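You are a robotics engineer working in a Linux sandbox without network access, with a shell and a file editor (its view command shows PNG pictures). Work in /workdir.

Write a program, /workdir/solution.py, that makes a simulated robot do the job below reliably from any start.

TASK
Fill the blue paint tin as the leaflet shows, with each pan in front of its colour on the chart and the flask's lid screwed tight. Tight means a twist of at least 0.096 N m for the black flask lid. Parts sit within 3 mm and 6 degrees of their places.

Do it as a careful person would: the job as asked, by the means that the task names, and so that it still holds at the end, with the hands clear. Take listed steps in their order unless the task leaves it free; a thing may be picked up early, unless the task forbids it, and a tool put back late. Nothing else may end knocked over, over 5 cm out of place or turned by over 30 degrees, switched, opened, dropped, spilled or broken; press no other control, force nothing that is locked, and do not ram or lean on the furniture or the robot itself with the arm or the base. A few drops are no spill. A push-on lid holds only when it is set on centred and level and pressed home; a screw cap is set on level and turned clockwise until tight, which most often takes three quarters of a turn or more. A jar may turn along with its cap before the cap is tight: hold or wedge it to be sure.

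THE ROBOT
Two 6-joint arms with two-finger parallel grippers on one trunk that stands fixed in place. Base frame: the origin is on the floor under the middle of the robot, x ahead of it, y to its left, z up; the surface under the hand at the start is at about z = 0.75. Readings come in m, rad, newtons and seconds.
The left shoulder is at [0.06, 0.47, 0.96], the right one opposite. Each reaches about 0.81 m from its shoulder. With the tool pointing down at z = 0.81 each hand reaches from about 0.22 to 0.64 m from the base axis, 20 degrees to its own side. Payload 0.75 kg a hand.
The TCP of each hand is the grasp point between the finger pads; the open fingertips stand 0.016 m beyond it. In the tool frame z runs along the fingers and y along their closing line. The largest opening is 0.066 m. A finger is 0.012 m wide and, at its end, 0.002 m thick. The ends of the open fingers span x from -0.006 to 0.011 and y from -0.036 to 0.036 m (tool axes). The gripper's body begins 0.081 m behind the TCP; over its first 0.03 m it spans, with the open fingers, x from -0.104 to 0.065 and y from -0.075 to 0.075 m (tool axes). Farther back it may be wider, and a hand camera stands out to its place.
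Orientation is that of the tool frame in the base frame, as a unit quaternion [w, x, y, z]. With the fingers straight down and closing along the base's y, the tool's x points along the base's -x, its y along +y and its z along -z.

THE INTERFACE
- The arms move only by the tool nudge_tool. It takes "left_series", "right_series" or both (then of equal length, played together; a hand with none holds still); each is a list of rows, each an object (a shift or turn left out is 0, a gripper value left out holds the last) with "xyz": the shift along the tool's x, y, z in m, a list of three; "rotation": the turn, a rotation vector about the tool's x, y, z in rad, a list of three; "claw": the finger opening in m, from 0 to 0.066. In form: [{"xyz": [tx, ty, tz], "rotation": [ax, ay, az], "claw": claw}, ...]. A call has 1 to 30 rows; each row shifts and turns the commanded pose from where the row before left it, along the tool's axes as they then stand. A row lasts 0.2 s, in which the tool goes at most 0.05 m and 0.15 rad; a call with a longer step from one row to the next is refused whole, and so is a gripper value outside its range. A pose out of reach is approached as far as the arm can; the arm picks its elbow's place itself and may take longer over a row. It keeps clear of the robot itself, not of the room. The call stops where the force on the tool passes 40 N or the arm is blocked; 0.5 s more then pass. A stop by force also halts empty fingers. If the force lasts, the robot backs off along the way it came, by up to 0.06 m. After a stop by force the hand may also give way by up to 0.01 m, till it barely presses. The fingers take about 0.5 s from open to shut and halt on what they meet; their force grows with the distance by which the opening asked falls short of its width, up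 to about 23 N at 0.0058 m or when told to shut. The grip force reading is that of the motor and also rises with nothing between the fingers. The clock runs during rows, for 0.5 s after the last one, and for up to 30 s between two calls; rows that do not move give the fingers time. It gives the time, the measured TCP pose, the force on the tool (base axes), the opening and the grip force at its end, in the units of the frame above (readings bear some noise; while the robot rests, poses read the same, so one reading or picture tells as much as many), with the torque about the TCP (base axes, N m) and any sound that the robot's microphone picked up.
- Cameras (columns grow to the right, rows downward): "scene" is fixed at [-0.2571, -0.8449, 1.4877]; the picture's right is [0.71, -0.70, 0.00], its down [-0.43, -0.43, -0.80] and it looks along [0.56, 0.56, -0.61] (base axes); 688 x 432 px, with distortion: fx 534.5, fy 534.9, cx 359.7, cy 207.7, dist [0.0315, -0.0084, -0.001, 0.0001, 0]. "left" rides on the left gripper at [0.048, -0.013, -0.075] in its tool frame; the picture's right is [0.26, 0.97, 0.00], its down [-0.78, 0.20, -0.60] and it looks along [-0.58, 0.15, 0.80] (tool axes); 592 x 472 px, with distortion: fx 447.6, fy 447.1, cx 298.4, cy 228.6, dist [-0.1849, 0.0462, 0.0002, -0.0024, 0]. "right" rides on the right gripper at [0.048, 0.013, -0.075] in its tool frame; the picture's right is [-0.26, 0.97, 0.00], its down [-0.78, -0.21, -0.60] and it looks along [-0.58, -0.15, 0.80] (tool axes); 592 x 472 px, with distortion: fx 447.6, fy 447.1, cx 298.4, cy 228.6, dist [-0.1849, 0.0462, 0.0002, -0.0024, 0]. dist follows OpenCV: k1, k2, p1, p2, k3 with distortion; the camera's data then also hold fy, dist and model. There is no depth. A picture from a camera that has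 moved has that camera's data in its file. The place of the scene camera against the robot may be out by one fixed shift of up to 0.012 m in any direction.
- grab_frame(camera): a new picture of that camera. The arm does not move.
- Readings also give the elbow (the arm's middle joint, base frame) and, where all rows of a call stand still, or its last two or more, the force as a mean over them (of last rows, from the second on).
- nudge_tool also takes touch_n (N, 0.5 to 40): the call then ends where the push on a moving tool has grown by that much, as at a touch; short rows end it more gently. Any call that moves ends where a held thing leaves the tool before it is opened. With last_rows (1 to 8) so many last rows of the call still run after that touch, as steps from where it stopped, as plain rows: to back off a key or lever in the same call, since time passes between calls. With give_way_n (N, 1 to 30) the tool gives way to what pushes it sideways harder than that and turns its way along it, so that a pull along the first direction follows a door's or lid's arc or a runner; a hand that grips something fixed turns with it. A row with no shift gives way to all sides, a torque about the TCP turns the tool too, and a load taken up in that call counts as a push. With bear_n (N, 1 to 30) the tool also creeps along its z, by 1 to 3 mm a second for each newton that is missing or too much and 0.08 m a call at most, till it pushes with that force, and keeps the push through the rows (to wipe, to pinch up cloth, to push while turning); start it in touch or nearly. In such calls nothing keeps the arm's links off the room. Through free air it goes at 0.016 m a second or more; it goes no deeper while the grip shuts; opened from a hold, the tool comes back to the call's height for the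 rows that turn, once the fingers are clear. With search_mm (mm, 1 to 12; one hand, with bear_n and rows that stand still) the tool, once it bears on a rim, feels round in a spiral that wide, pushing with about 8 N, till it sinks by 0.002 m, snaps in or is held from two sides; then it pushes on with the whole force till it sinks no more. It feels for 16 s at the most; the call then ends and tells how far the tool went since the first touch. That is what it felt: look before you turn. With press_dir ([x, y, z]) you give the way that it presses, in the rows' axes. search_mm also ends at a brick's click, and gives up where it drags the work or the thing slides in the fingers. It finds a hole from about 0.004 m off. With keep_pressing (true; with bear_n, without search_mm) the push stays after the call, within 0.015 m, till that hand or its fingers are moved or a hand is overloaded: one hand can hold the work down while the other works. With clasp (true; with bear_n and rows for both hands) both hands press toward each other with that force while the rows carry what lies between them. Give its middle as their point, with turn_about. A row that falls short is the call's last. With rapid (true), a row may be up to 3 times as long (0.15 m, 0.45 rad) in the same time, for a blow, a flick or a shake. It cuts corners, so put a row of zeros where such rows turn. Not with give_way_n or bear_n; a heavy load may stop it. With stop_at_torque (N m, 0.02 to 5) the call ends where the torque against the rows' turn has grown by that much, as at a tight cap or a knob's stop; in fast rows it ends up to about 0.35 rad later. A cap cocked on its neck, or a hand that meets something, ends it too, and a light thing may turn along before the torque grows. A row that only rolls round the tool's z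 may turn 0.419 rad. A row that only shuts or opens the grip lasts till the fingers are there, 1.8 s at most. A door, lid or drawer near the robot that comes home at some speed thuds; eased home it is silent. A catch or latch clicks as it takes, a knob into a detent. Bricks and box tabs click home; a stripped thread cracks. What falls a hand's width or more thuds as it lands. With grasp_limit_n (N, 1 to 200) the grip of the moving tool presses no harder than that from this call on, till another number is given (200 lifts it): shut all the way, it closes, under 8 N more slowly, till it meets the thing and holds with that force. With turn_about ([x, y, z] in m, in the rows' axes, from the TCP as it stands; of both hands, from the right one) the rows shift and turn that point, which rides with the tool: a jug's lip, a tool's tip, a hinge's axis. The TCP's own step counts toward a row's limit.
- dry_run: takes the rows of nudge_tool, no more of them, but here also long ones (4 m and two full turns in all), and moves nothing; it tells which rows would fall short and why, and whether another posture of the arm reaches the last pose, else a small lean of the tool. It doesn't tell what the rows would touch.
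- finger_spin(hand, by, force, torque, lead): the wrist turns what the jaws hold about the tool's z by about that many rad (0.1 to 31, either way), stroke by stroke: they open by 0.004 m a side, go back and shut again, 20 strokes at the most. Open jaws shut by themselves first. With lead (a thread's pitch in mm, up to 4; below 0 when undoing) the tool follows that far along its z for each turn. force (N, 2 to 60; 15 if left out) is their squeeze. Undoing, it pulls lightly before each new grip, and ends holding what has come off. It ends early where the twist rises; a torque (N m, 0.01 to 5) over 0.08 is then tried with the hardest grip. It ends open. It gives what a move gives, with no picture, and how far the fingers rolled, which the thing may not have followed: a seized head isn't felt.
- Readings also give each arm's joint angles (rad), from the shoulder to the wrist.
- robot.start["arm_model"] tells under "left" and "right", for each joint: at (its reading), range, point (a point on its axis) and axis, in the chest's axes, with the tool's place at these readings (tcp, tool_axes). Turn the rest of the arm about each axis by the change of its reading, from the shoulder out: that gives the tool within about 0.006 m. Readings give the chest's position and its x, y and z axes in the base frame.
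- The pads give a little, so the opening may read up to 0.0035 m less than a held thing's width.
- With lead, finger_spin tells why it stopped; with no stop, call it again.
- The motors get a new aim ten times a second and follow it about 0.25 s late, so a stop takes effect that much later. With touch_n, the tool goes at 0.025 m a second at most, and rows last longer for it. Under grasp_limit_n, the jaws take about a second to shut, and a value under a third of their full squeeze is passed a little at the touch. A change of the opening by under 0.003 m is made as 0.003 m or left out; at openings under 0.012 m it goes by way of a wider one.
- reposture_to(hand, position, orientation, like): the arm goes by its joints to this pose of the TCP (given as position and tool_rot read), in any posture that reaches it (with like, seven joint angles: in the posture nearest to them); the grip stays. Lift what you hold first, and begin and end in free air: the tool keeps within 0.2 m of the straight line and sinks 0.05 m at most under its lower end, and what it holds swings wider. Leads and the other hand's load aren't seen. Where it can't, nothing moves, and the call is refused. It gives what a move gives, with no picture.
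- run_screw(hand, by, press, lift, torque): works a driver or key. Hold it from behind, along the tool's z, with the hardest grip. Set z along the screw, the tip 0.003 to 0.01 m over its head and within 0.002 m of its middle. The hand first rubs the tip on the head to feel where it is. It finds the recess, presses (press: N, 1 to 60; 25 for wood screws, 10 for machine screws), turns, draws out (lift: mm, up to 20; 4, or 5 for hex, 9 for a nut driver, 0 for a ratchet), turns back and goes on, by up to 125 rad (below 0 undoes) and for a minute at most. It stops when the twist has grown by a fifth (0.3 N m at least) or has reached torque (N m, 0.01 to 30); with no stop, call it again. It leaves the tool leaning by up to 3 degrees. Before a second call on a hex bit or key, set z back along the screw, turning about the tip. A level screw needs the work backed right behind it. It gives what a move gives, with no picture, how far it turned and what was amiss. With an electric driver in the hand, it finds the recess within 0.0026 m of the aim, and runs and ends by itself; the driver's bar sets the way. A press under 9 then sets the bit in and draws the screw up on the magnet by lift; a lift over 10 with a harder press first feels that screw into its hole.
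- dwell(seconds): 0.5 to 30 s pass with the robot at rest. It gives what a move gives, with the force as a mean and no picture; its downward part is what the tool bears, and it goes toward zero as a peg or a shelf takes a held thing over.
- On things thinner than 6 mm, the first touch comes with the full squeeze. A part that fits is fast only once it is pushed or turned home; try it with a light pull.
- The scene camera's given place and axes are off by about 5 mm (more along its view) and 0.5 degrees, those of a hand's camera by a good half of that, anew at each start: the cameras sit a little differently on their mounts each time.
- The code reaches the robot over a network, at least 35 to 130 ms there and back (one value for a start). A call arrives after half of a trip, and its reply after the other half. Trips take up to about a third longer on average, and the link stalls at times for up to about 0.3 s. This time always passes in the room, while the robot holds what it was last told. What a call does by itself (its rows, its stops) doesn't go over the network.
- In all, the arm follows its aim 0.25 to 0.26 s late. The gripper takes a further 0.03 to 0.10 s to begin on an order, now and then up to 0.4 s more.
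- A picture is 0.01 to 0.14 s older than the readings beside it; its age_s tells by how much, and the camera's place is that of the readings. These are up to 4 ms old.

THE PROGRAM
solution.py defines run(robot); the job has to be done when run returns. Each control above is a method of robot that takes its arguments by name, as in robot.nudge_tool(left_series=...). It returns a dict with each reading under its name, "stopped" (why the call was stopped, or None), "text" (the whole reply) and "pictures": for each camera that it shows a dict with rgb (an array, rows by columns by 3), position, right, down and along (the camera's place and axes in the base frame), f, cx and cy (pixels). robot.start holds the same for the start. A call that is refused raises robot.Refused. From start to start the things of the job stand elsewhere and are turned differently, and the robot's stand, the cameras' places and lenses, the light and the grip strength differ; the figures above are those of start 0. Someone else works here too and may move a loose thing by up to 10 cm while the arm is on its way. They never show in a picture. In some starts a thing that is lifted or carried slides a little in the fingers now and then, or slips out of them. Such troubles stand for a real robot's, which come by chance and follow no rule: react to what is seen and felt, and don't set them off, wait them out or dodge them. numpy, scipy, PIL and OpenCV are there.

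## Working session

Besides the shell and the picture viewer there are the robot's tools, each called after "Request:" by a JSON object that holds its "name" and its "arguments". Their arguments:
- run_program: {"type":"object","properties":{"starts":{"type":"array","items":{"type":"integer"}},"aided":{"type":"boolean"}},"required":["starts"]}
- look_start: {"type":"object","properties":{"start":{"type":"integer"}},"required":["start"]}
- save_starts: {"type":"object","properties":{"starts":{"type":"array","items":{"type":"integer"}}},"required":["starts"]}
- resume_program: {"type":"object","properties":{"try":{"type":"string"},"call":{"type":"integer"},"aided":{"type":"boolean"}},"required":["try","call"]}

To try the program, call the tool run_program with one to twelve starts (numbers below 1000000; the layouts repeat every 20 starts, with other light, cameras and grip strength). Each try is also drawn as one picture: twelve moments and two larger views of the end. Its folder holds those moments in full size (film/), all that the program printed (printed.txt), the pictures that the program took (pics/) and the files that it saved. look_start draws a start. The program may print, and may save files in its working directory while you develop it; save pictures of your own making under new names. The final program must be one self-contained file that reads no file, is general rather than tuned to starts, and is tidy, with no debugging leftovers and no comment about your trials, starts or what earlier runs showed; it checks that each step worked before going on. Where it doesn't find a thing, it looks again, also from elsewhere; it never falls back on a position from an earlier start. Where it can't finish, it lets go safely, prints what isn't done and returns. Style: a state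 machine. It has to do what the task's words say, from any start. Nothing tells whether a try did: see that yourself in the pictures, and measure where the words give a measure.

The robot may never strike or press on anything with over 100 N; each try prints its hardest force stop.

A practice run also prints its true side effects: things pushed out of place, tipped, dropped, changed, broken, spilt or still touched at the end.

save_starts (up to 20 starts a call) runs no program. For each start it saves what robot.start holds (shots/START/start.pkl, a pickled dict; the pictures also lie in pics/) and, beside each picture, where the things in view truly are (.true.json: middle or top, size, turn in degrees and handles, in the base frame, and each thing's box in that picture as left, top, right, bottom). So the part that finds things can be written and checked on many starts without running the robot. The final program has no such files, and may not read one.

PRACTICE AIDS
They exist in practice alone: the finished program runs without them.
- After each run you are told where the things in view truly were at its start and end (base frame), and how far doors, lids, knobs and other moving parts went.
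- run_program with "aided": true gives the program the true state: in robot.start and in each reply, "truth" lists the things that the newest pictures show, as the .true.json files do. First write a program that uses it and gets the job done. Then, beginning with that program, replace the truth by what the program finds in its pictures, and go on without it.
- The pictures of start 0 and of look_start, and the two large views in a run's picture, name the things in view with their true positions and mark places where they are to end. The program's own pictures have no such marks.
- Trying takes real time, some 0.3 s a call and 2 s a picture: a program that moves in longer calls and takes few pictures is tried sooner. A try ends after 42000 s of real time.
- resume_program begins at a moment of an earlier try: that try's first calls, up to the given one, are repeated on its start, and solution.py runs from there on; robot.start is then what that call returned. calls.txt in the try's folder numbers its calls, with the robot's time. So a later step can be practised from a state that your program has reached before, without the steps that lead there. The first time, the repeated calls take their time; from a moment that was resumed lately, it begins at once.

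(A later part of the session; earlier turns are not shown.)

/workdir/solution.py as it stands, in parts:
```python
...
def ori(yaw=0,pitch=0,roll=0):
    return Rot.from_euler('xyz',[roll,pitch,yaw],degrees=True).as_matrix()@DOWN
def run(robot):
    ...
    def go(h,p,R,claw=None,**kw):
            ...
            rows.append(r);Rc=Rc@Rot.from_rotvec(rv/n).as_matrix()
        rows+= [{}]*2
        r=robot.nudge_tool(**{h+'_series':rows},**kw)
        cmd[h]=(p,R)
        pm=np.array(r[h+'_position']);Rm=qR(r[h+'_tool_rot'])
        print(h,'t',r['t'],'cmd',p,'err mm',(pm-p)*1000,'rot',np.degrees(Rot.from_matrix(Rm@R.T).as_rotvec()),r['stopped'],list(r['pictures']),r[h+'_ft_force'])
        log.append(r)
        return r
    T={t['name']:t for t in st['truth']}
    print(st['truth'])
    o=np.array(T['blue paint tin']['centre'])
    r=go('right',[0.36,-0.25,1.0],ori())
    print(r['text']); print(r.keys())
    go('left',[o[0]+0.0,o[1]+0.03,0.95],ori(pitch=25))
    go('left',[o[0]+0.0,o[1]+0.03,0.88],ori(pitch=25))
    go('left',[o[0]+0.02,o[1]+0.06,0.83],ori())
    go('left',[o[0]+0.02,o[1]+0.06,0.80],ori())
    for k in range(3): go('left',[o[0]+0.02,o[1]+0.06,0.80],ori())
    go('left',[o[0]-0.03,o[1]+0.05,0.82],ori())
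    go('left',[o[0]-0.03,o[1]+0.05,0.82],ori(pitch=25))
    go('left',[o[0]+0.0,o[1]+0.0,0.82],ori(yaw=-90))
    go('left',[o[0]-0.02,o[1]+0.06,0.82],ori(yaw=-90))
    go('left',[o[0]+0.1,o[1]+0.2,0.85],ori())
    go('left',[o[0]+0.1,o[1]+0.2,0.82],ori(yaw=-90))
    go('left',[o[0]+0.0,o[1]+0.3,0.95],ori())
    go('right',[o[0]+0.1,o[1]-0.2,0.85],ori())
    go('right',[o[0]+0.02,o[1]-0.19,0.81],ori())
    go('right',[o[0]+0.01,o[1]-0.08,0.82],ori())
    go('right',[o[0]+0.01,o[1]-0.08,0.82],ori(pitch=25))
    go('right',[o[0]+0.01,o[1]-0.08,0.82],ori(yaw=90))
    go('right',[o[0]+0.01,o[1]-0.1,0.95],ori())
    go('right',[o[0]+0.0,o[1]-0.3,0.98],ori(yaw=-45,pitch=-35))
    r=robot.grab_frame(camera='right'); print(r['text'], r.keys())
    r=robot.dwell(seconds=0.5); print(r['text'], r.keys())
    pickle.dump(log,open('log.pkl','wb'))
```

View /workdir/runs/003_start2/film.png

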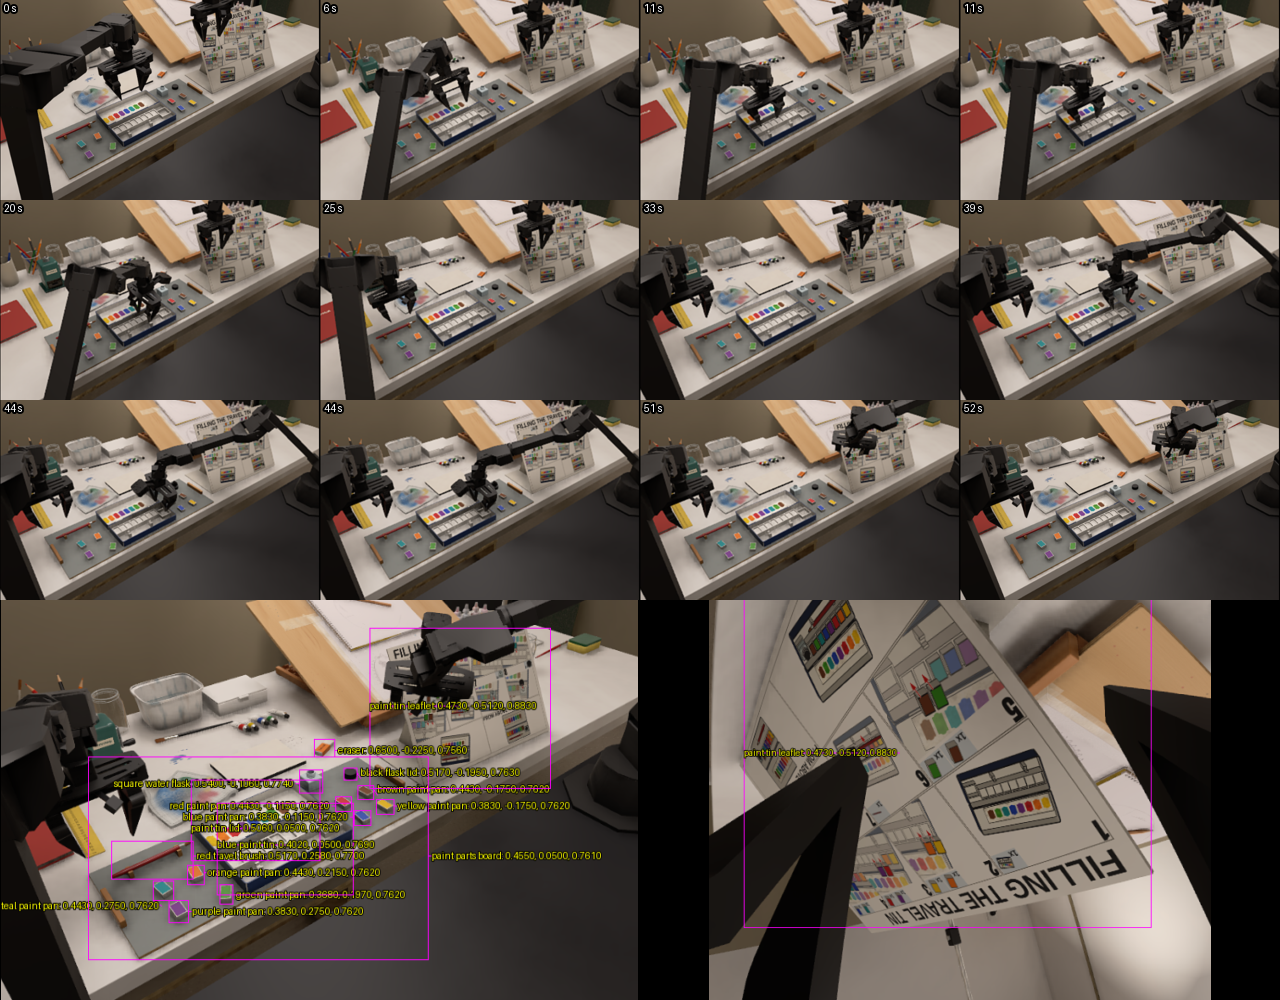

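```bash
cd /workdir; python3 - <<'E'
s=open('solution.py').read()
a=s.index("    T={t['name']")
s=s[:a]+'''    T={t['name']:t for t in st['truth']}
    o=np.array(T['blue paint tin']['centre'])
    def look(h,p,R,claw=None):
        go(h,p,R,claw)
        r=robot.grab_frame(camera=h); log[-1]['pic']=r['pictures'][h]; log[-1]['truth']=r['truth']
    r=go('right',[0.36,-0.22,1.0],ori())
    look('left',[o[0]+0.0,o[1]+0.03,0.95],ori(pitch=15))
    look('left',[o[0]+0.0,o[1]+0.03,0.88],ori(pitch=15))
    look('left',[o[0]+0.02,o[1]+0.06,0.83],ori())
    look('left',[o[0]+0.02,o[1]+0.06,0.803],ori())
    look('left',[o[0]-0.03,o[1]+0.05,0.82],ori())
    look('left',[o[0]-0.03,o[1]+0.05,0.82],ori(pitch=20))
    look('left',[o[0]+0.02,o[1]+0.0,0.82],ori(yaw=-90))
    look('left',[o[0]-0.02,o[1]+0.06,0.82],ori(yaw=-90))
    look('left',[o[0]-0.02,o[1]-0.02,0.815],ori(yaw=-90))
    look('left',[o[0]+0.02,o[1]+0.08,0.815],ori(yaw=-90),0.03)
    look('left',[o[0]+0.02,o[1]+0.08,0.815],ori(yaw=-90),0.0)
    look('left',[o[0]+0.1,o[1]+0.2,0.85],ori(),0.066)
    look('left',[o[0]+0.115,o[1]+0.2,0.82],ori(yaw=-90))
    go('left',[o[0]+0.0,o[1]+0.3,0.95],ori())
    look('right',[o[0]+0.1,o[1]-0.2,0.85],ori())
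    look('right',[o[0]+0.09,o[1]-0.21,0.825],ori())
    look('right',[o[0]+0.02,o[1]-0.19,0.81],ori())
    look('right',[o[0]+0.01,o[1]-0.08,0.82],ori())
    look('right',[o[0]+0.01,o[1]-0.08,0.82],ori(yaw=90))
    look('right',[o[0]+0.0,o[1]-0.03,0.82],ori(yaw=90),0.03)
    look('right',[o[0]+0.01,o[1]-0.1,0.95],ori(),0.066)
    look('right',[o[0]-0.1,o[1]-0.3,0.98],ori(yaw=-45,pitch=-35))
    look('right',[o[0]-0.08,o[1]-0.33,0.93],ori(yaw=-50,pitch=-25))
    pickle.dump(log,open('log.pkl','wb'))
'''
open('solution.py','w').write(s)
E
```

```text
(no output)
```

Request:
{"name": "run_program", "arguments": {"starts": [2], "aided": true}}

```text
start 2: the program ran to its end; ended at 57 s after 46 calls; force stops 0; side effects: none; picture: runs/004_start2/film.png
truly, at the start (base frame, m): yellow paint pan middle [0.383, -0.175, 0.762], turned -85.0 degrees; orange paint pan middle [0.443, 0.215, 0.762], turned -97.0 degrees; red paint pan middle [0.443, -0.115, 0.762], turned -87.0 degrees; purple paint pan middle [0.383, 0.275, 0.762], turned -90.0 degrees; blue paint pan middle [0.383, -0.115, 0.762], turned -94.0 degrees; teal paint pan middle [0.443, 0.275, 0.762], turned -82.0 degrees; green paint pan middle [0.368, 0.197, 0.762], turned 58.0 degrees; brown paint pan middle [0.443, -0.175, 0.762], turned -84.0 degrees; red travel brush middle [0.517, 0.258, 0.77], turned -32.0 degrees; square water flask middle [0.517, -0.125, 0.774], turned -90.0 degrees; black flask lid middle [0.517, -0.195, 0.763], turned -90.0 degrees; blue paint tin middle [0.402, 0.05, 0.769], turned -90.0 degrees; paint parts board middle [0.455, 0.05, 0.761], turned -90.0 degrees; paint tin lid middle [0.506, 0.05, 0.762], turned to 180.0 degrees (shut 0.0,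 open 180.0); paint rag middle [0.683, 0.122, 0.759], its own corners [[0.762, 0.178, 0.754], [0.776, 0.094, 0.753], [0.624, 0.027, 0.753], [0.599, 0.191, 0.754]], 80% lying open
truly, at the end (base frame, m): yellow paint pan middle [0.383, -0.175, 0.762], turned -85.0 degrees; orange paint pan middle [0.443, 0.215, 0.762], turned -97.0 degrees; red paint pan middle [0.443, -0.115, 0.762], turned -87.0 degrees; purple paint pan middle [0.383, 0.275, 0.762], turned -90.0 degrees; blue paint pan middle [0.383, -0.115, 0.762], turned -94.0 degrees; teal paint pan middle [0.443, 0.275, 0.762], turned -82.0 degrees; green paint pan middle [0.368, 0.197, 0.762], turned 58.0 degrees; brown paint pan middle [0.443, -0.175, 0.762], turned -84.0 degrees; red travel brush middle [0.517, 0.258, 0.77], turned -32.0 degrees; square water flask middle [0.517, -0.125, 0.774], turned -90.0 degrees; black flask lid middle [0.517, -0.195, 0.763], turned -90.0 degrees; paint tin leaflet middle [0.473, -0.512, 0.883], turned -93.0 degrees; blue paint tin middle [0.402, 0.05, 0.769], turned -90.0 degrees; paint parts board middle [0.455, 0.05, 0.761], turned -90.0 degrees; paint tin lid middle [0.506, 0.05, 0.762], turned to 180.0 degrees (shut 0.0, open 180.0); eraser middle [0.65, -0.225, 0.756], turned -65.0 degrees
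truly, parts that move: paint tin lid turns from 0 (shut) to 180 (open) degrees: 180 at the start, 180 to 180 on the way, 180 at the end
0.4693 -0.2952 -0.0538] None [] [2.5, -2.6, 3.8]
left t 7.3 cmd [0.422 0.11  0.83 ] err mm [-1.3 -2.2 -8.4] rot [ 0.3438  0.9167 -0.4584] None [] [11.1, -11.6, -2.9]
left t 8.7 cmd [0.422 0.11  0.803] err mm [ 0.8 -4.6  5.4] rot [-0.8021 -0.3438 -0.3438] None [] [0.9, -1.4, 3.5]
left t 10.2 cmd [0.372 0.1   0.82 ] err mm [ 0.8 -0.6 -7.6] rot [ 0.3438  0.5729 -0.3438] None [] [8.1, -10.3, -4.2]
left t 11.9 cmd [0.372 0.1   0.82 ] err mm [-1.1 -2.3  1.8] rot [-0.0398  0.1487 -0.2256] None [] [-9.6, 7.0, 1.5]
left t 15.8 cmd [0.422 0.05  0.82 ] err mm [1.6 0.7 0.4] rot [0.081  0.5673 0.3242] None [] [-6.5, 7.9, 1.3]
left t 17.6 cmd [0.382 0.11  0.82 ] err mm [-2.2 -2.2 -6.4] rot [ 0.3242  0.8104 -0.1621] None [] [8.3, -9.8, -3.8]
left t 19.3 cmd [0.382 0.03  0.815] err mm [-0.6  0.7 -1. ] rot [ 0.081   0.4052 -0.3242] None [] [-9.9, 12.4, 1.4]
left t 21.3 cmd [0.422 0.13  0.815] err mm [-0.2 -2.  -8.3] rot [0.4862 0.6483 0.1621] None [] [10.2, -9.3, -4.0]
left t 22.8 cmd [0.422 0.13  0.815] err mm [-0.6 -2.5 -8.2] rot [0.4052 0.7294 0.1621] None [] [8.0, -9.7, -4.3]
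left t 27.0 cmd [0.502 0.25  0.85 ] err mm [ -5.8  -1.9 -11.4] rot [ 0.3437  1.8333 -0.4583] None [] [0.5, -0.6, -4.7]
left t 30.9 cmd [0.517 0.25  0.82 ] err mm [-2.4 -5.2  1.1] rot [-0.6483  0.3242 -0.1621] None [] [-6.2, 2.5, 2.1]
left t 34.8 cmd [0.402 0.35  0.95 ] err mm [ 0.6 -3.2 -2.7] rot [-0.6875  0.6875 -0.2292] None [] [7.8, -2.5, 0.1]
right t 37.5 cmd [ 0.502 -0.15   0.85 ] err mm [-5.2  2.9  0.2] rot [0.     0.2292 0.    ] None [] [-13.6, -9.0, -0.2]
right t 38.8 cmd [ 0.492 -0.16   0.825] err mm [-1.9  4.5 -4.1] rot [-0.1146  0.3438 -0.1146] None [] [9.4, 7.2, -0.6]
right t 40.5 cmd [ 0.422 -0.14   0.81 ] err mm [-0.   0.4 -7.8] rot [-0.3438  0.573   0.1146] None [] [10.7, 9.5, -3.8]
right t 42.5 cmd [ 0.412 -0.03   0.82 ] err mm [-0.  -0.9 -0.9] rot [-0.2292  0.      0.1146] None [] [-11.7, -15.0, 1.5]
right t 46.4 cmd [ 0.412 -0.03   0.82 ] err mm [0.4 0.  0.7] rot [-0.4052  0.2431 -0.3242] None [] [-12.0, -15.0, 0.0]
right t 48.0 cmd [0.402 0.02  0.82 ] err mm [ 2.2  1.  -2.4] rot [-0.3242  0.      0.3242] None [] [5.2, 7.9, 0.8]
right t 51.9 cmd [ 0.412 -0.05   0.95 ] err mm [ -1.    2.  -12.7] rot [-1.2604  0.5729  0.8021] None [] [8.9, 11.6, -0.9]
right t 54.9 cmd [ 0.302 -0.25   0.98 ] err mm [ 1.6  3.1 -1.5] rot [-0.1377  0.3047  0.0497] None [] [6.1, 8.0, -0.2]
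right t 56.6 cmd [ 0.322 -0.28   0.93 ] err mm [0.9 3.9 1.9] rot [ 0.3737 -0.6709  0.0838] None [] [2.0, 4.8, 1.5]
```

```bash
cd /workdir; cat > mont.py <<'E'
import sys,cv2,numpy as np,glob
def mont(files,out,cols=3,scale=1.0,rot=False):
    ims=[]
    for f in files:
        im=cv2.imread(f) if isinstance(f,str) else f
        if rot: im=im[::-1,::-1].copy()
        im=cv2.resize(im,None,fx=scale,fy=scale,interpolation=cv2.INTER_CUBIC if scale>1 else cv2.INTER_AREA)
        if isinstance(f,str): cv2.putText(im,f.split('/')[-1],(4,14),0,0.5,(0,255,255),1)
        ims.append(im)
    H=max(i.shape[0] for i in ims);W=max(i.shape[1] for i in ims)
    ims=[cv2.copyMakeBorder(i,0,H-i.shape[0],0,W-i.shape[1],0) for i in ims]
    while len(ims)%cols: ims.append(np.zeros_like(ims[0]))
    cv2.imwrite(out,np.vstack([np.hstack(ims[i:i+cols]) for i in range(0,len(ims),cols)]))
if __name__=='__main__':
    mont(sys.argv[4:],sys.argv[1],int(sys.argv[2]),float(sys.argv[3]))
E
ls runs/004_start2/pics/*.png; cd runs/004_start2/pics; F=($(ls *.png | grep -v ^000)); python3 /workdir/mont.py /workdir/v/a.png 3 1 ${F[@]:0:6};python3 /workdir/mont.py /workdir/v/b.png 3 1 ${F[@]:6:6}; python3 /workdir/mont.py /workdir/v/c.png 3 1 ${F[@]:12:10}
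```

```text
runs/004_start2/pics/000_left.png
runs/004_start2/pics/000_right.png
runs/004_start2/pics/000_scene.png
runs/004_start2/pics/003_left.png
runs/004_start2/pics/006_left.png
runs/004_start2/pics/008_left.png
runs/004_start2/pics/010_left.png
runs/004_start2/pics/012_left.png
runs/004_start2/pics/015_left.png
runs/004_start2/pics/017_left.png
runs/004_start2/pics/020_left.png
runs/004_start2/pics/022_left.png
runs/004_start2/pics/024_left.png
runs/004_start2/pics/027_left.png
runs/004_start2/pics/029_left.png
runs/004_start2/pics/032_left.png
runs/004_start2/pics/036_right.png
runs/004_start2/pics/038_right.png
runs/004_start2/pics/040_right.png
runs/004_start2/pics/043_right.png
runs/004_start2/pics/045_right.png
runs/004_start2/pics/048_right.png
runs/004_start2/pics/050_right.png
runs/004_start2/pics/053_right.png
runs/004_start2/pics/055_right.png
```

View /workdir/v/a.png

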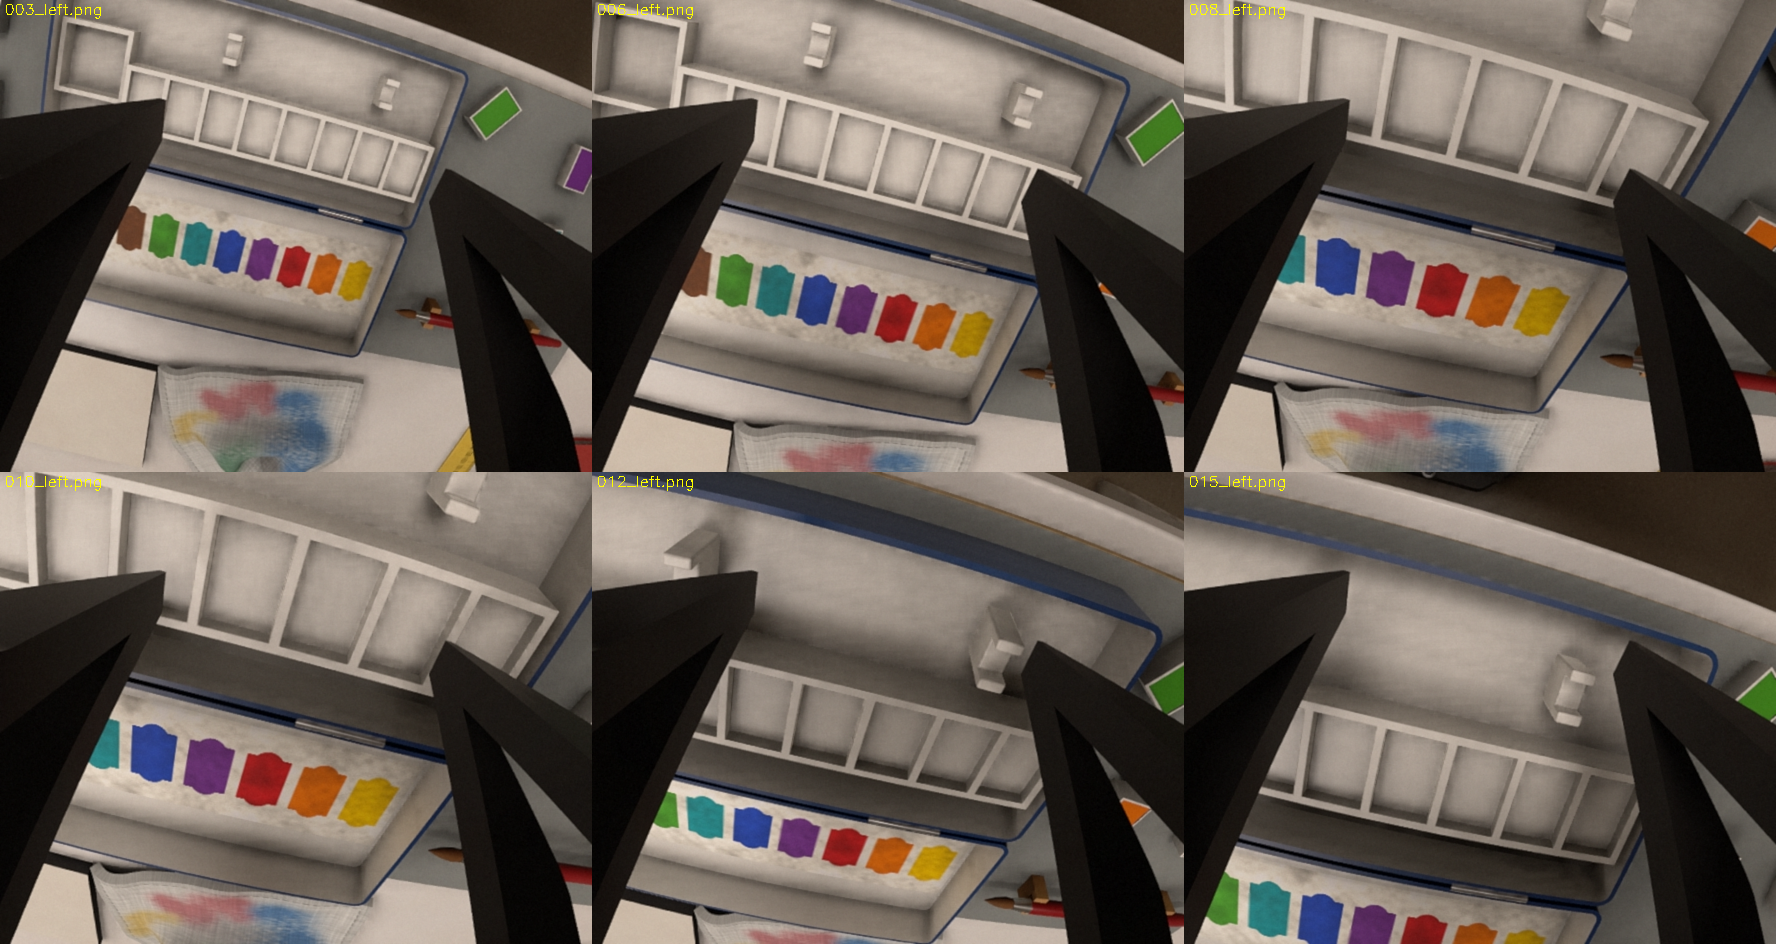

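View /workdir/v/b.png

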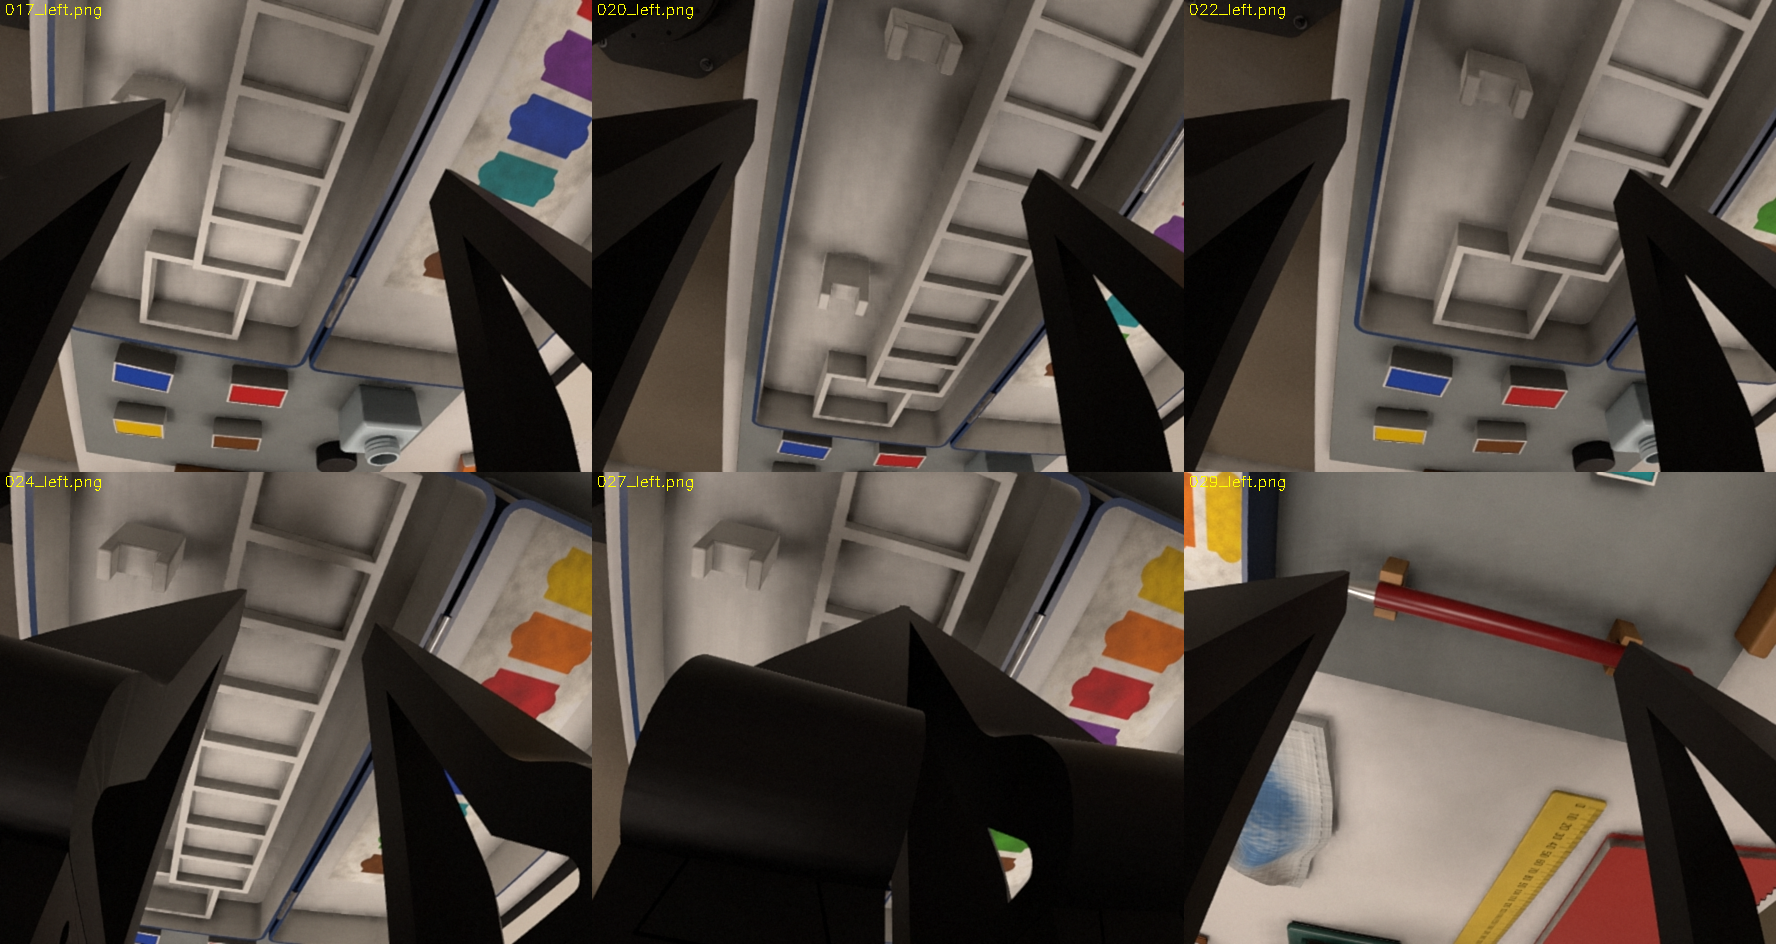

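View /workdir/v/c.png

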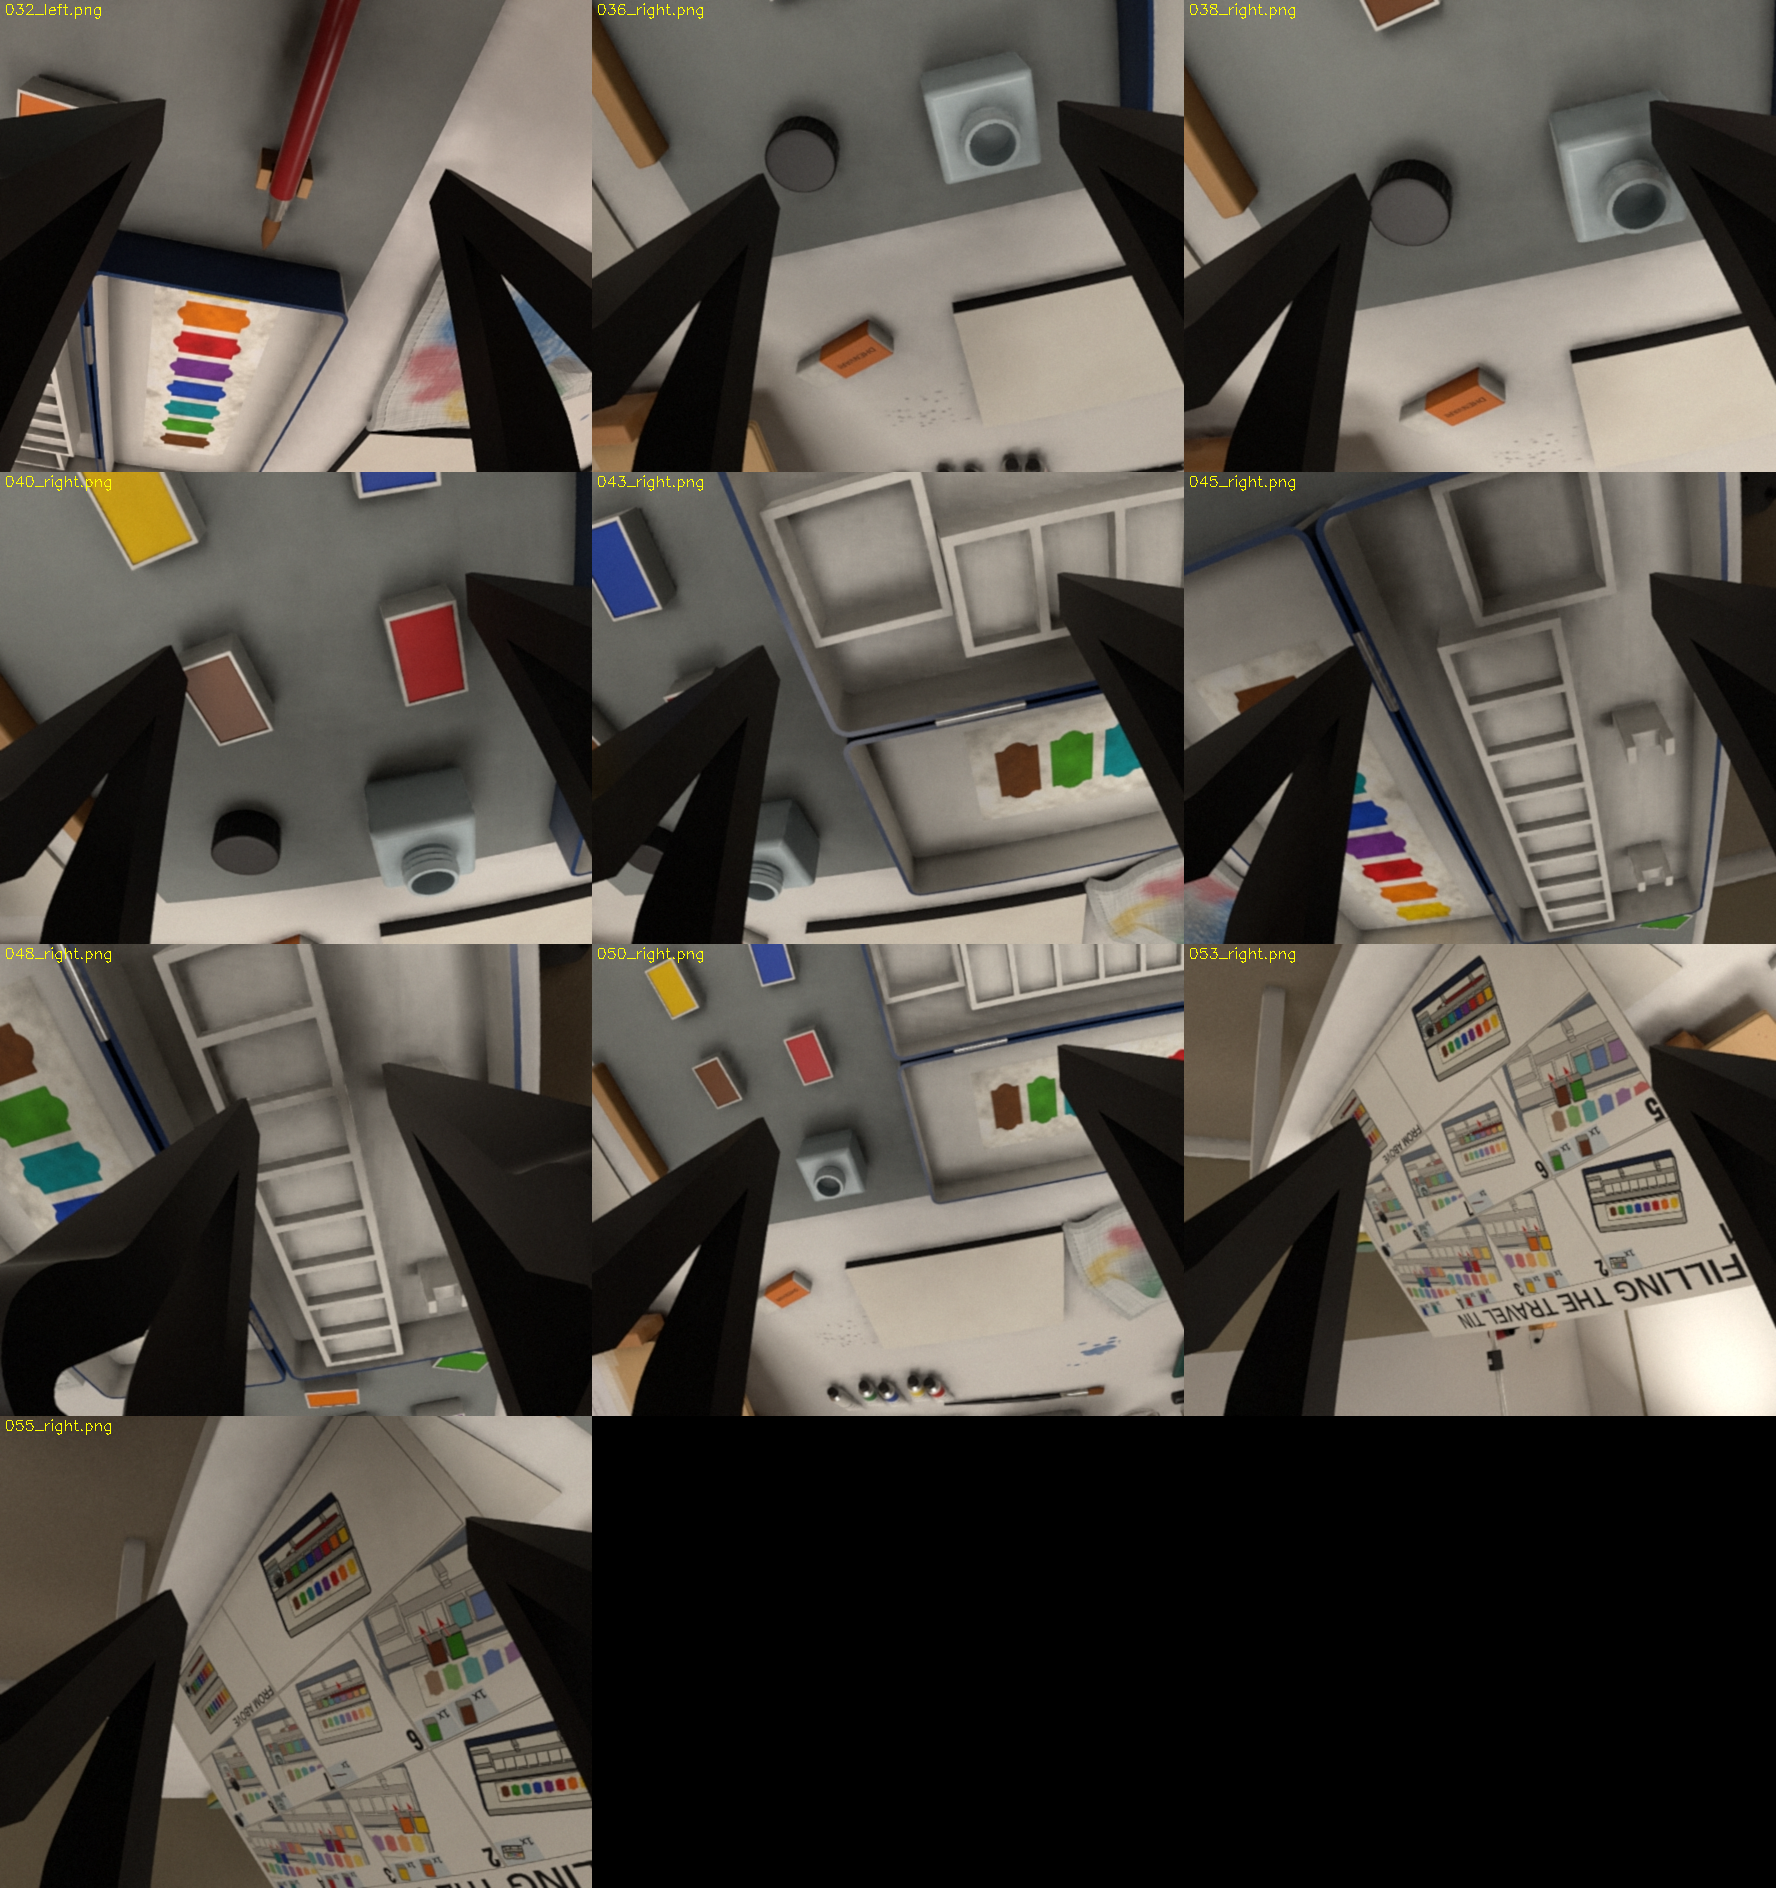

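```bash
cd /workdir; cat > dev.py <<'E'
import json,pickle,numpy as np,cv2,glob
from scipy.spatial.transform import Rotation as Rot
np.set_printoptions(precision=4,suppress=True,linewidth=200)
def loadpic(f):
    d=json.load(open(f.replace('.png','.json')))
    d={k:(np.array(v) if isinstance(v,list) else v) for k,v in d.items()}
    d['rgb']=cv2.imread(f)[:,:,::-1].copy()
    return d
def campose(d):
    R=np.stack([d['right'],d['down'],d['along']],1); u,s,v=np.linalg.svd(R)
    return u@v,np.array(d['position'],float)
def proj(d,R,p,X):
    Y=(np.asarray(X,float)-p)@R
    x=Y[...,0]/Y[...,2];y=Y[...,1]/Y[...,2];k1,k2,p1,p2,k3=d['dist']
    r2=x*x+y*y;g=1+k1*r2+k2*r2*r2
    return np.stack([d['f']*(x*g+2*p1*x*y+p2*(r2+2*x*x))+d['cx'],d['fy']*(y*g+p1*(r2+2*y*y)+2*p2*x*y)+d['cy']],-1)
def zoom(f,box,s,out,grid=20):
    im=cv2.imread(f) if isinstance(f,str) else f
    x0,y0,x1,y1=box
    z=cv2.resize(im[y0:y1,x0:x1],None,fx=s,fy=s,interpolation=cv2.INTER_CUBIC)
    if out: cv2.imwrite(out,z)
    return z
E
python3 -c "
from dev import *
P='runs/004_start2/pics/'
zoom(P+'003_left.png',(0,0,592,400),3,'v/a.png')
zoom(P+'022_left.png',(120,0,592,472),3,'v/b.png')
"
```

```text
(no output)
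```

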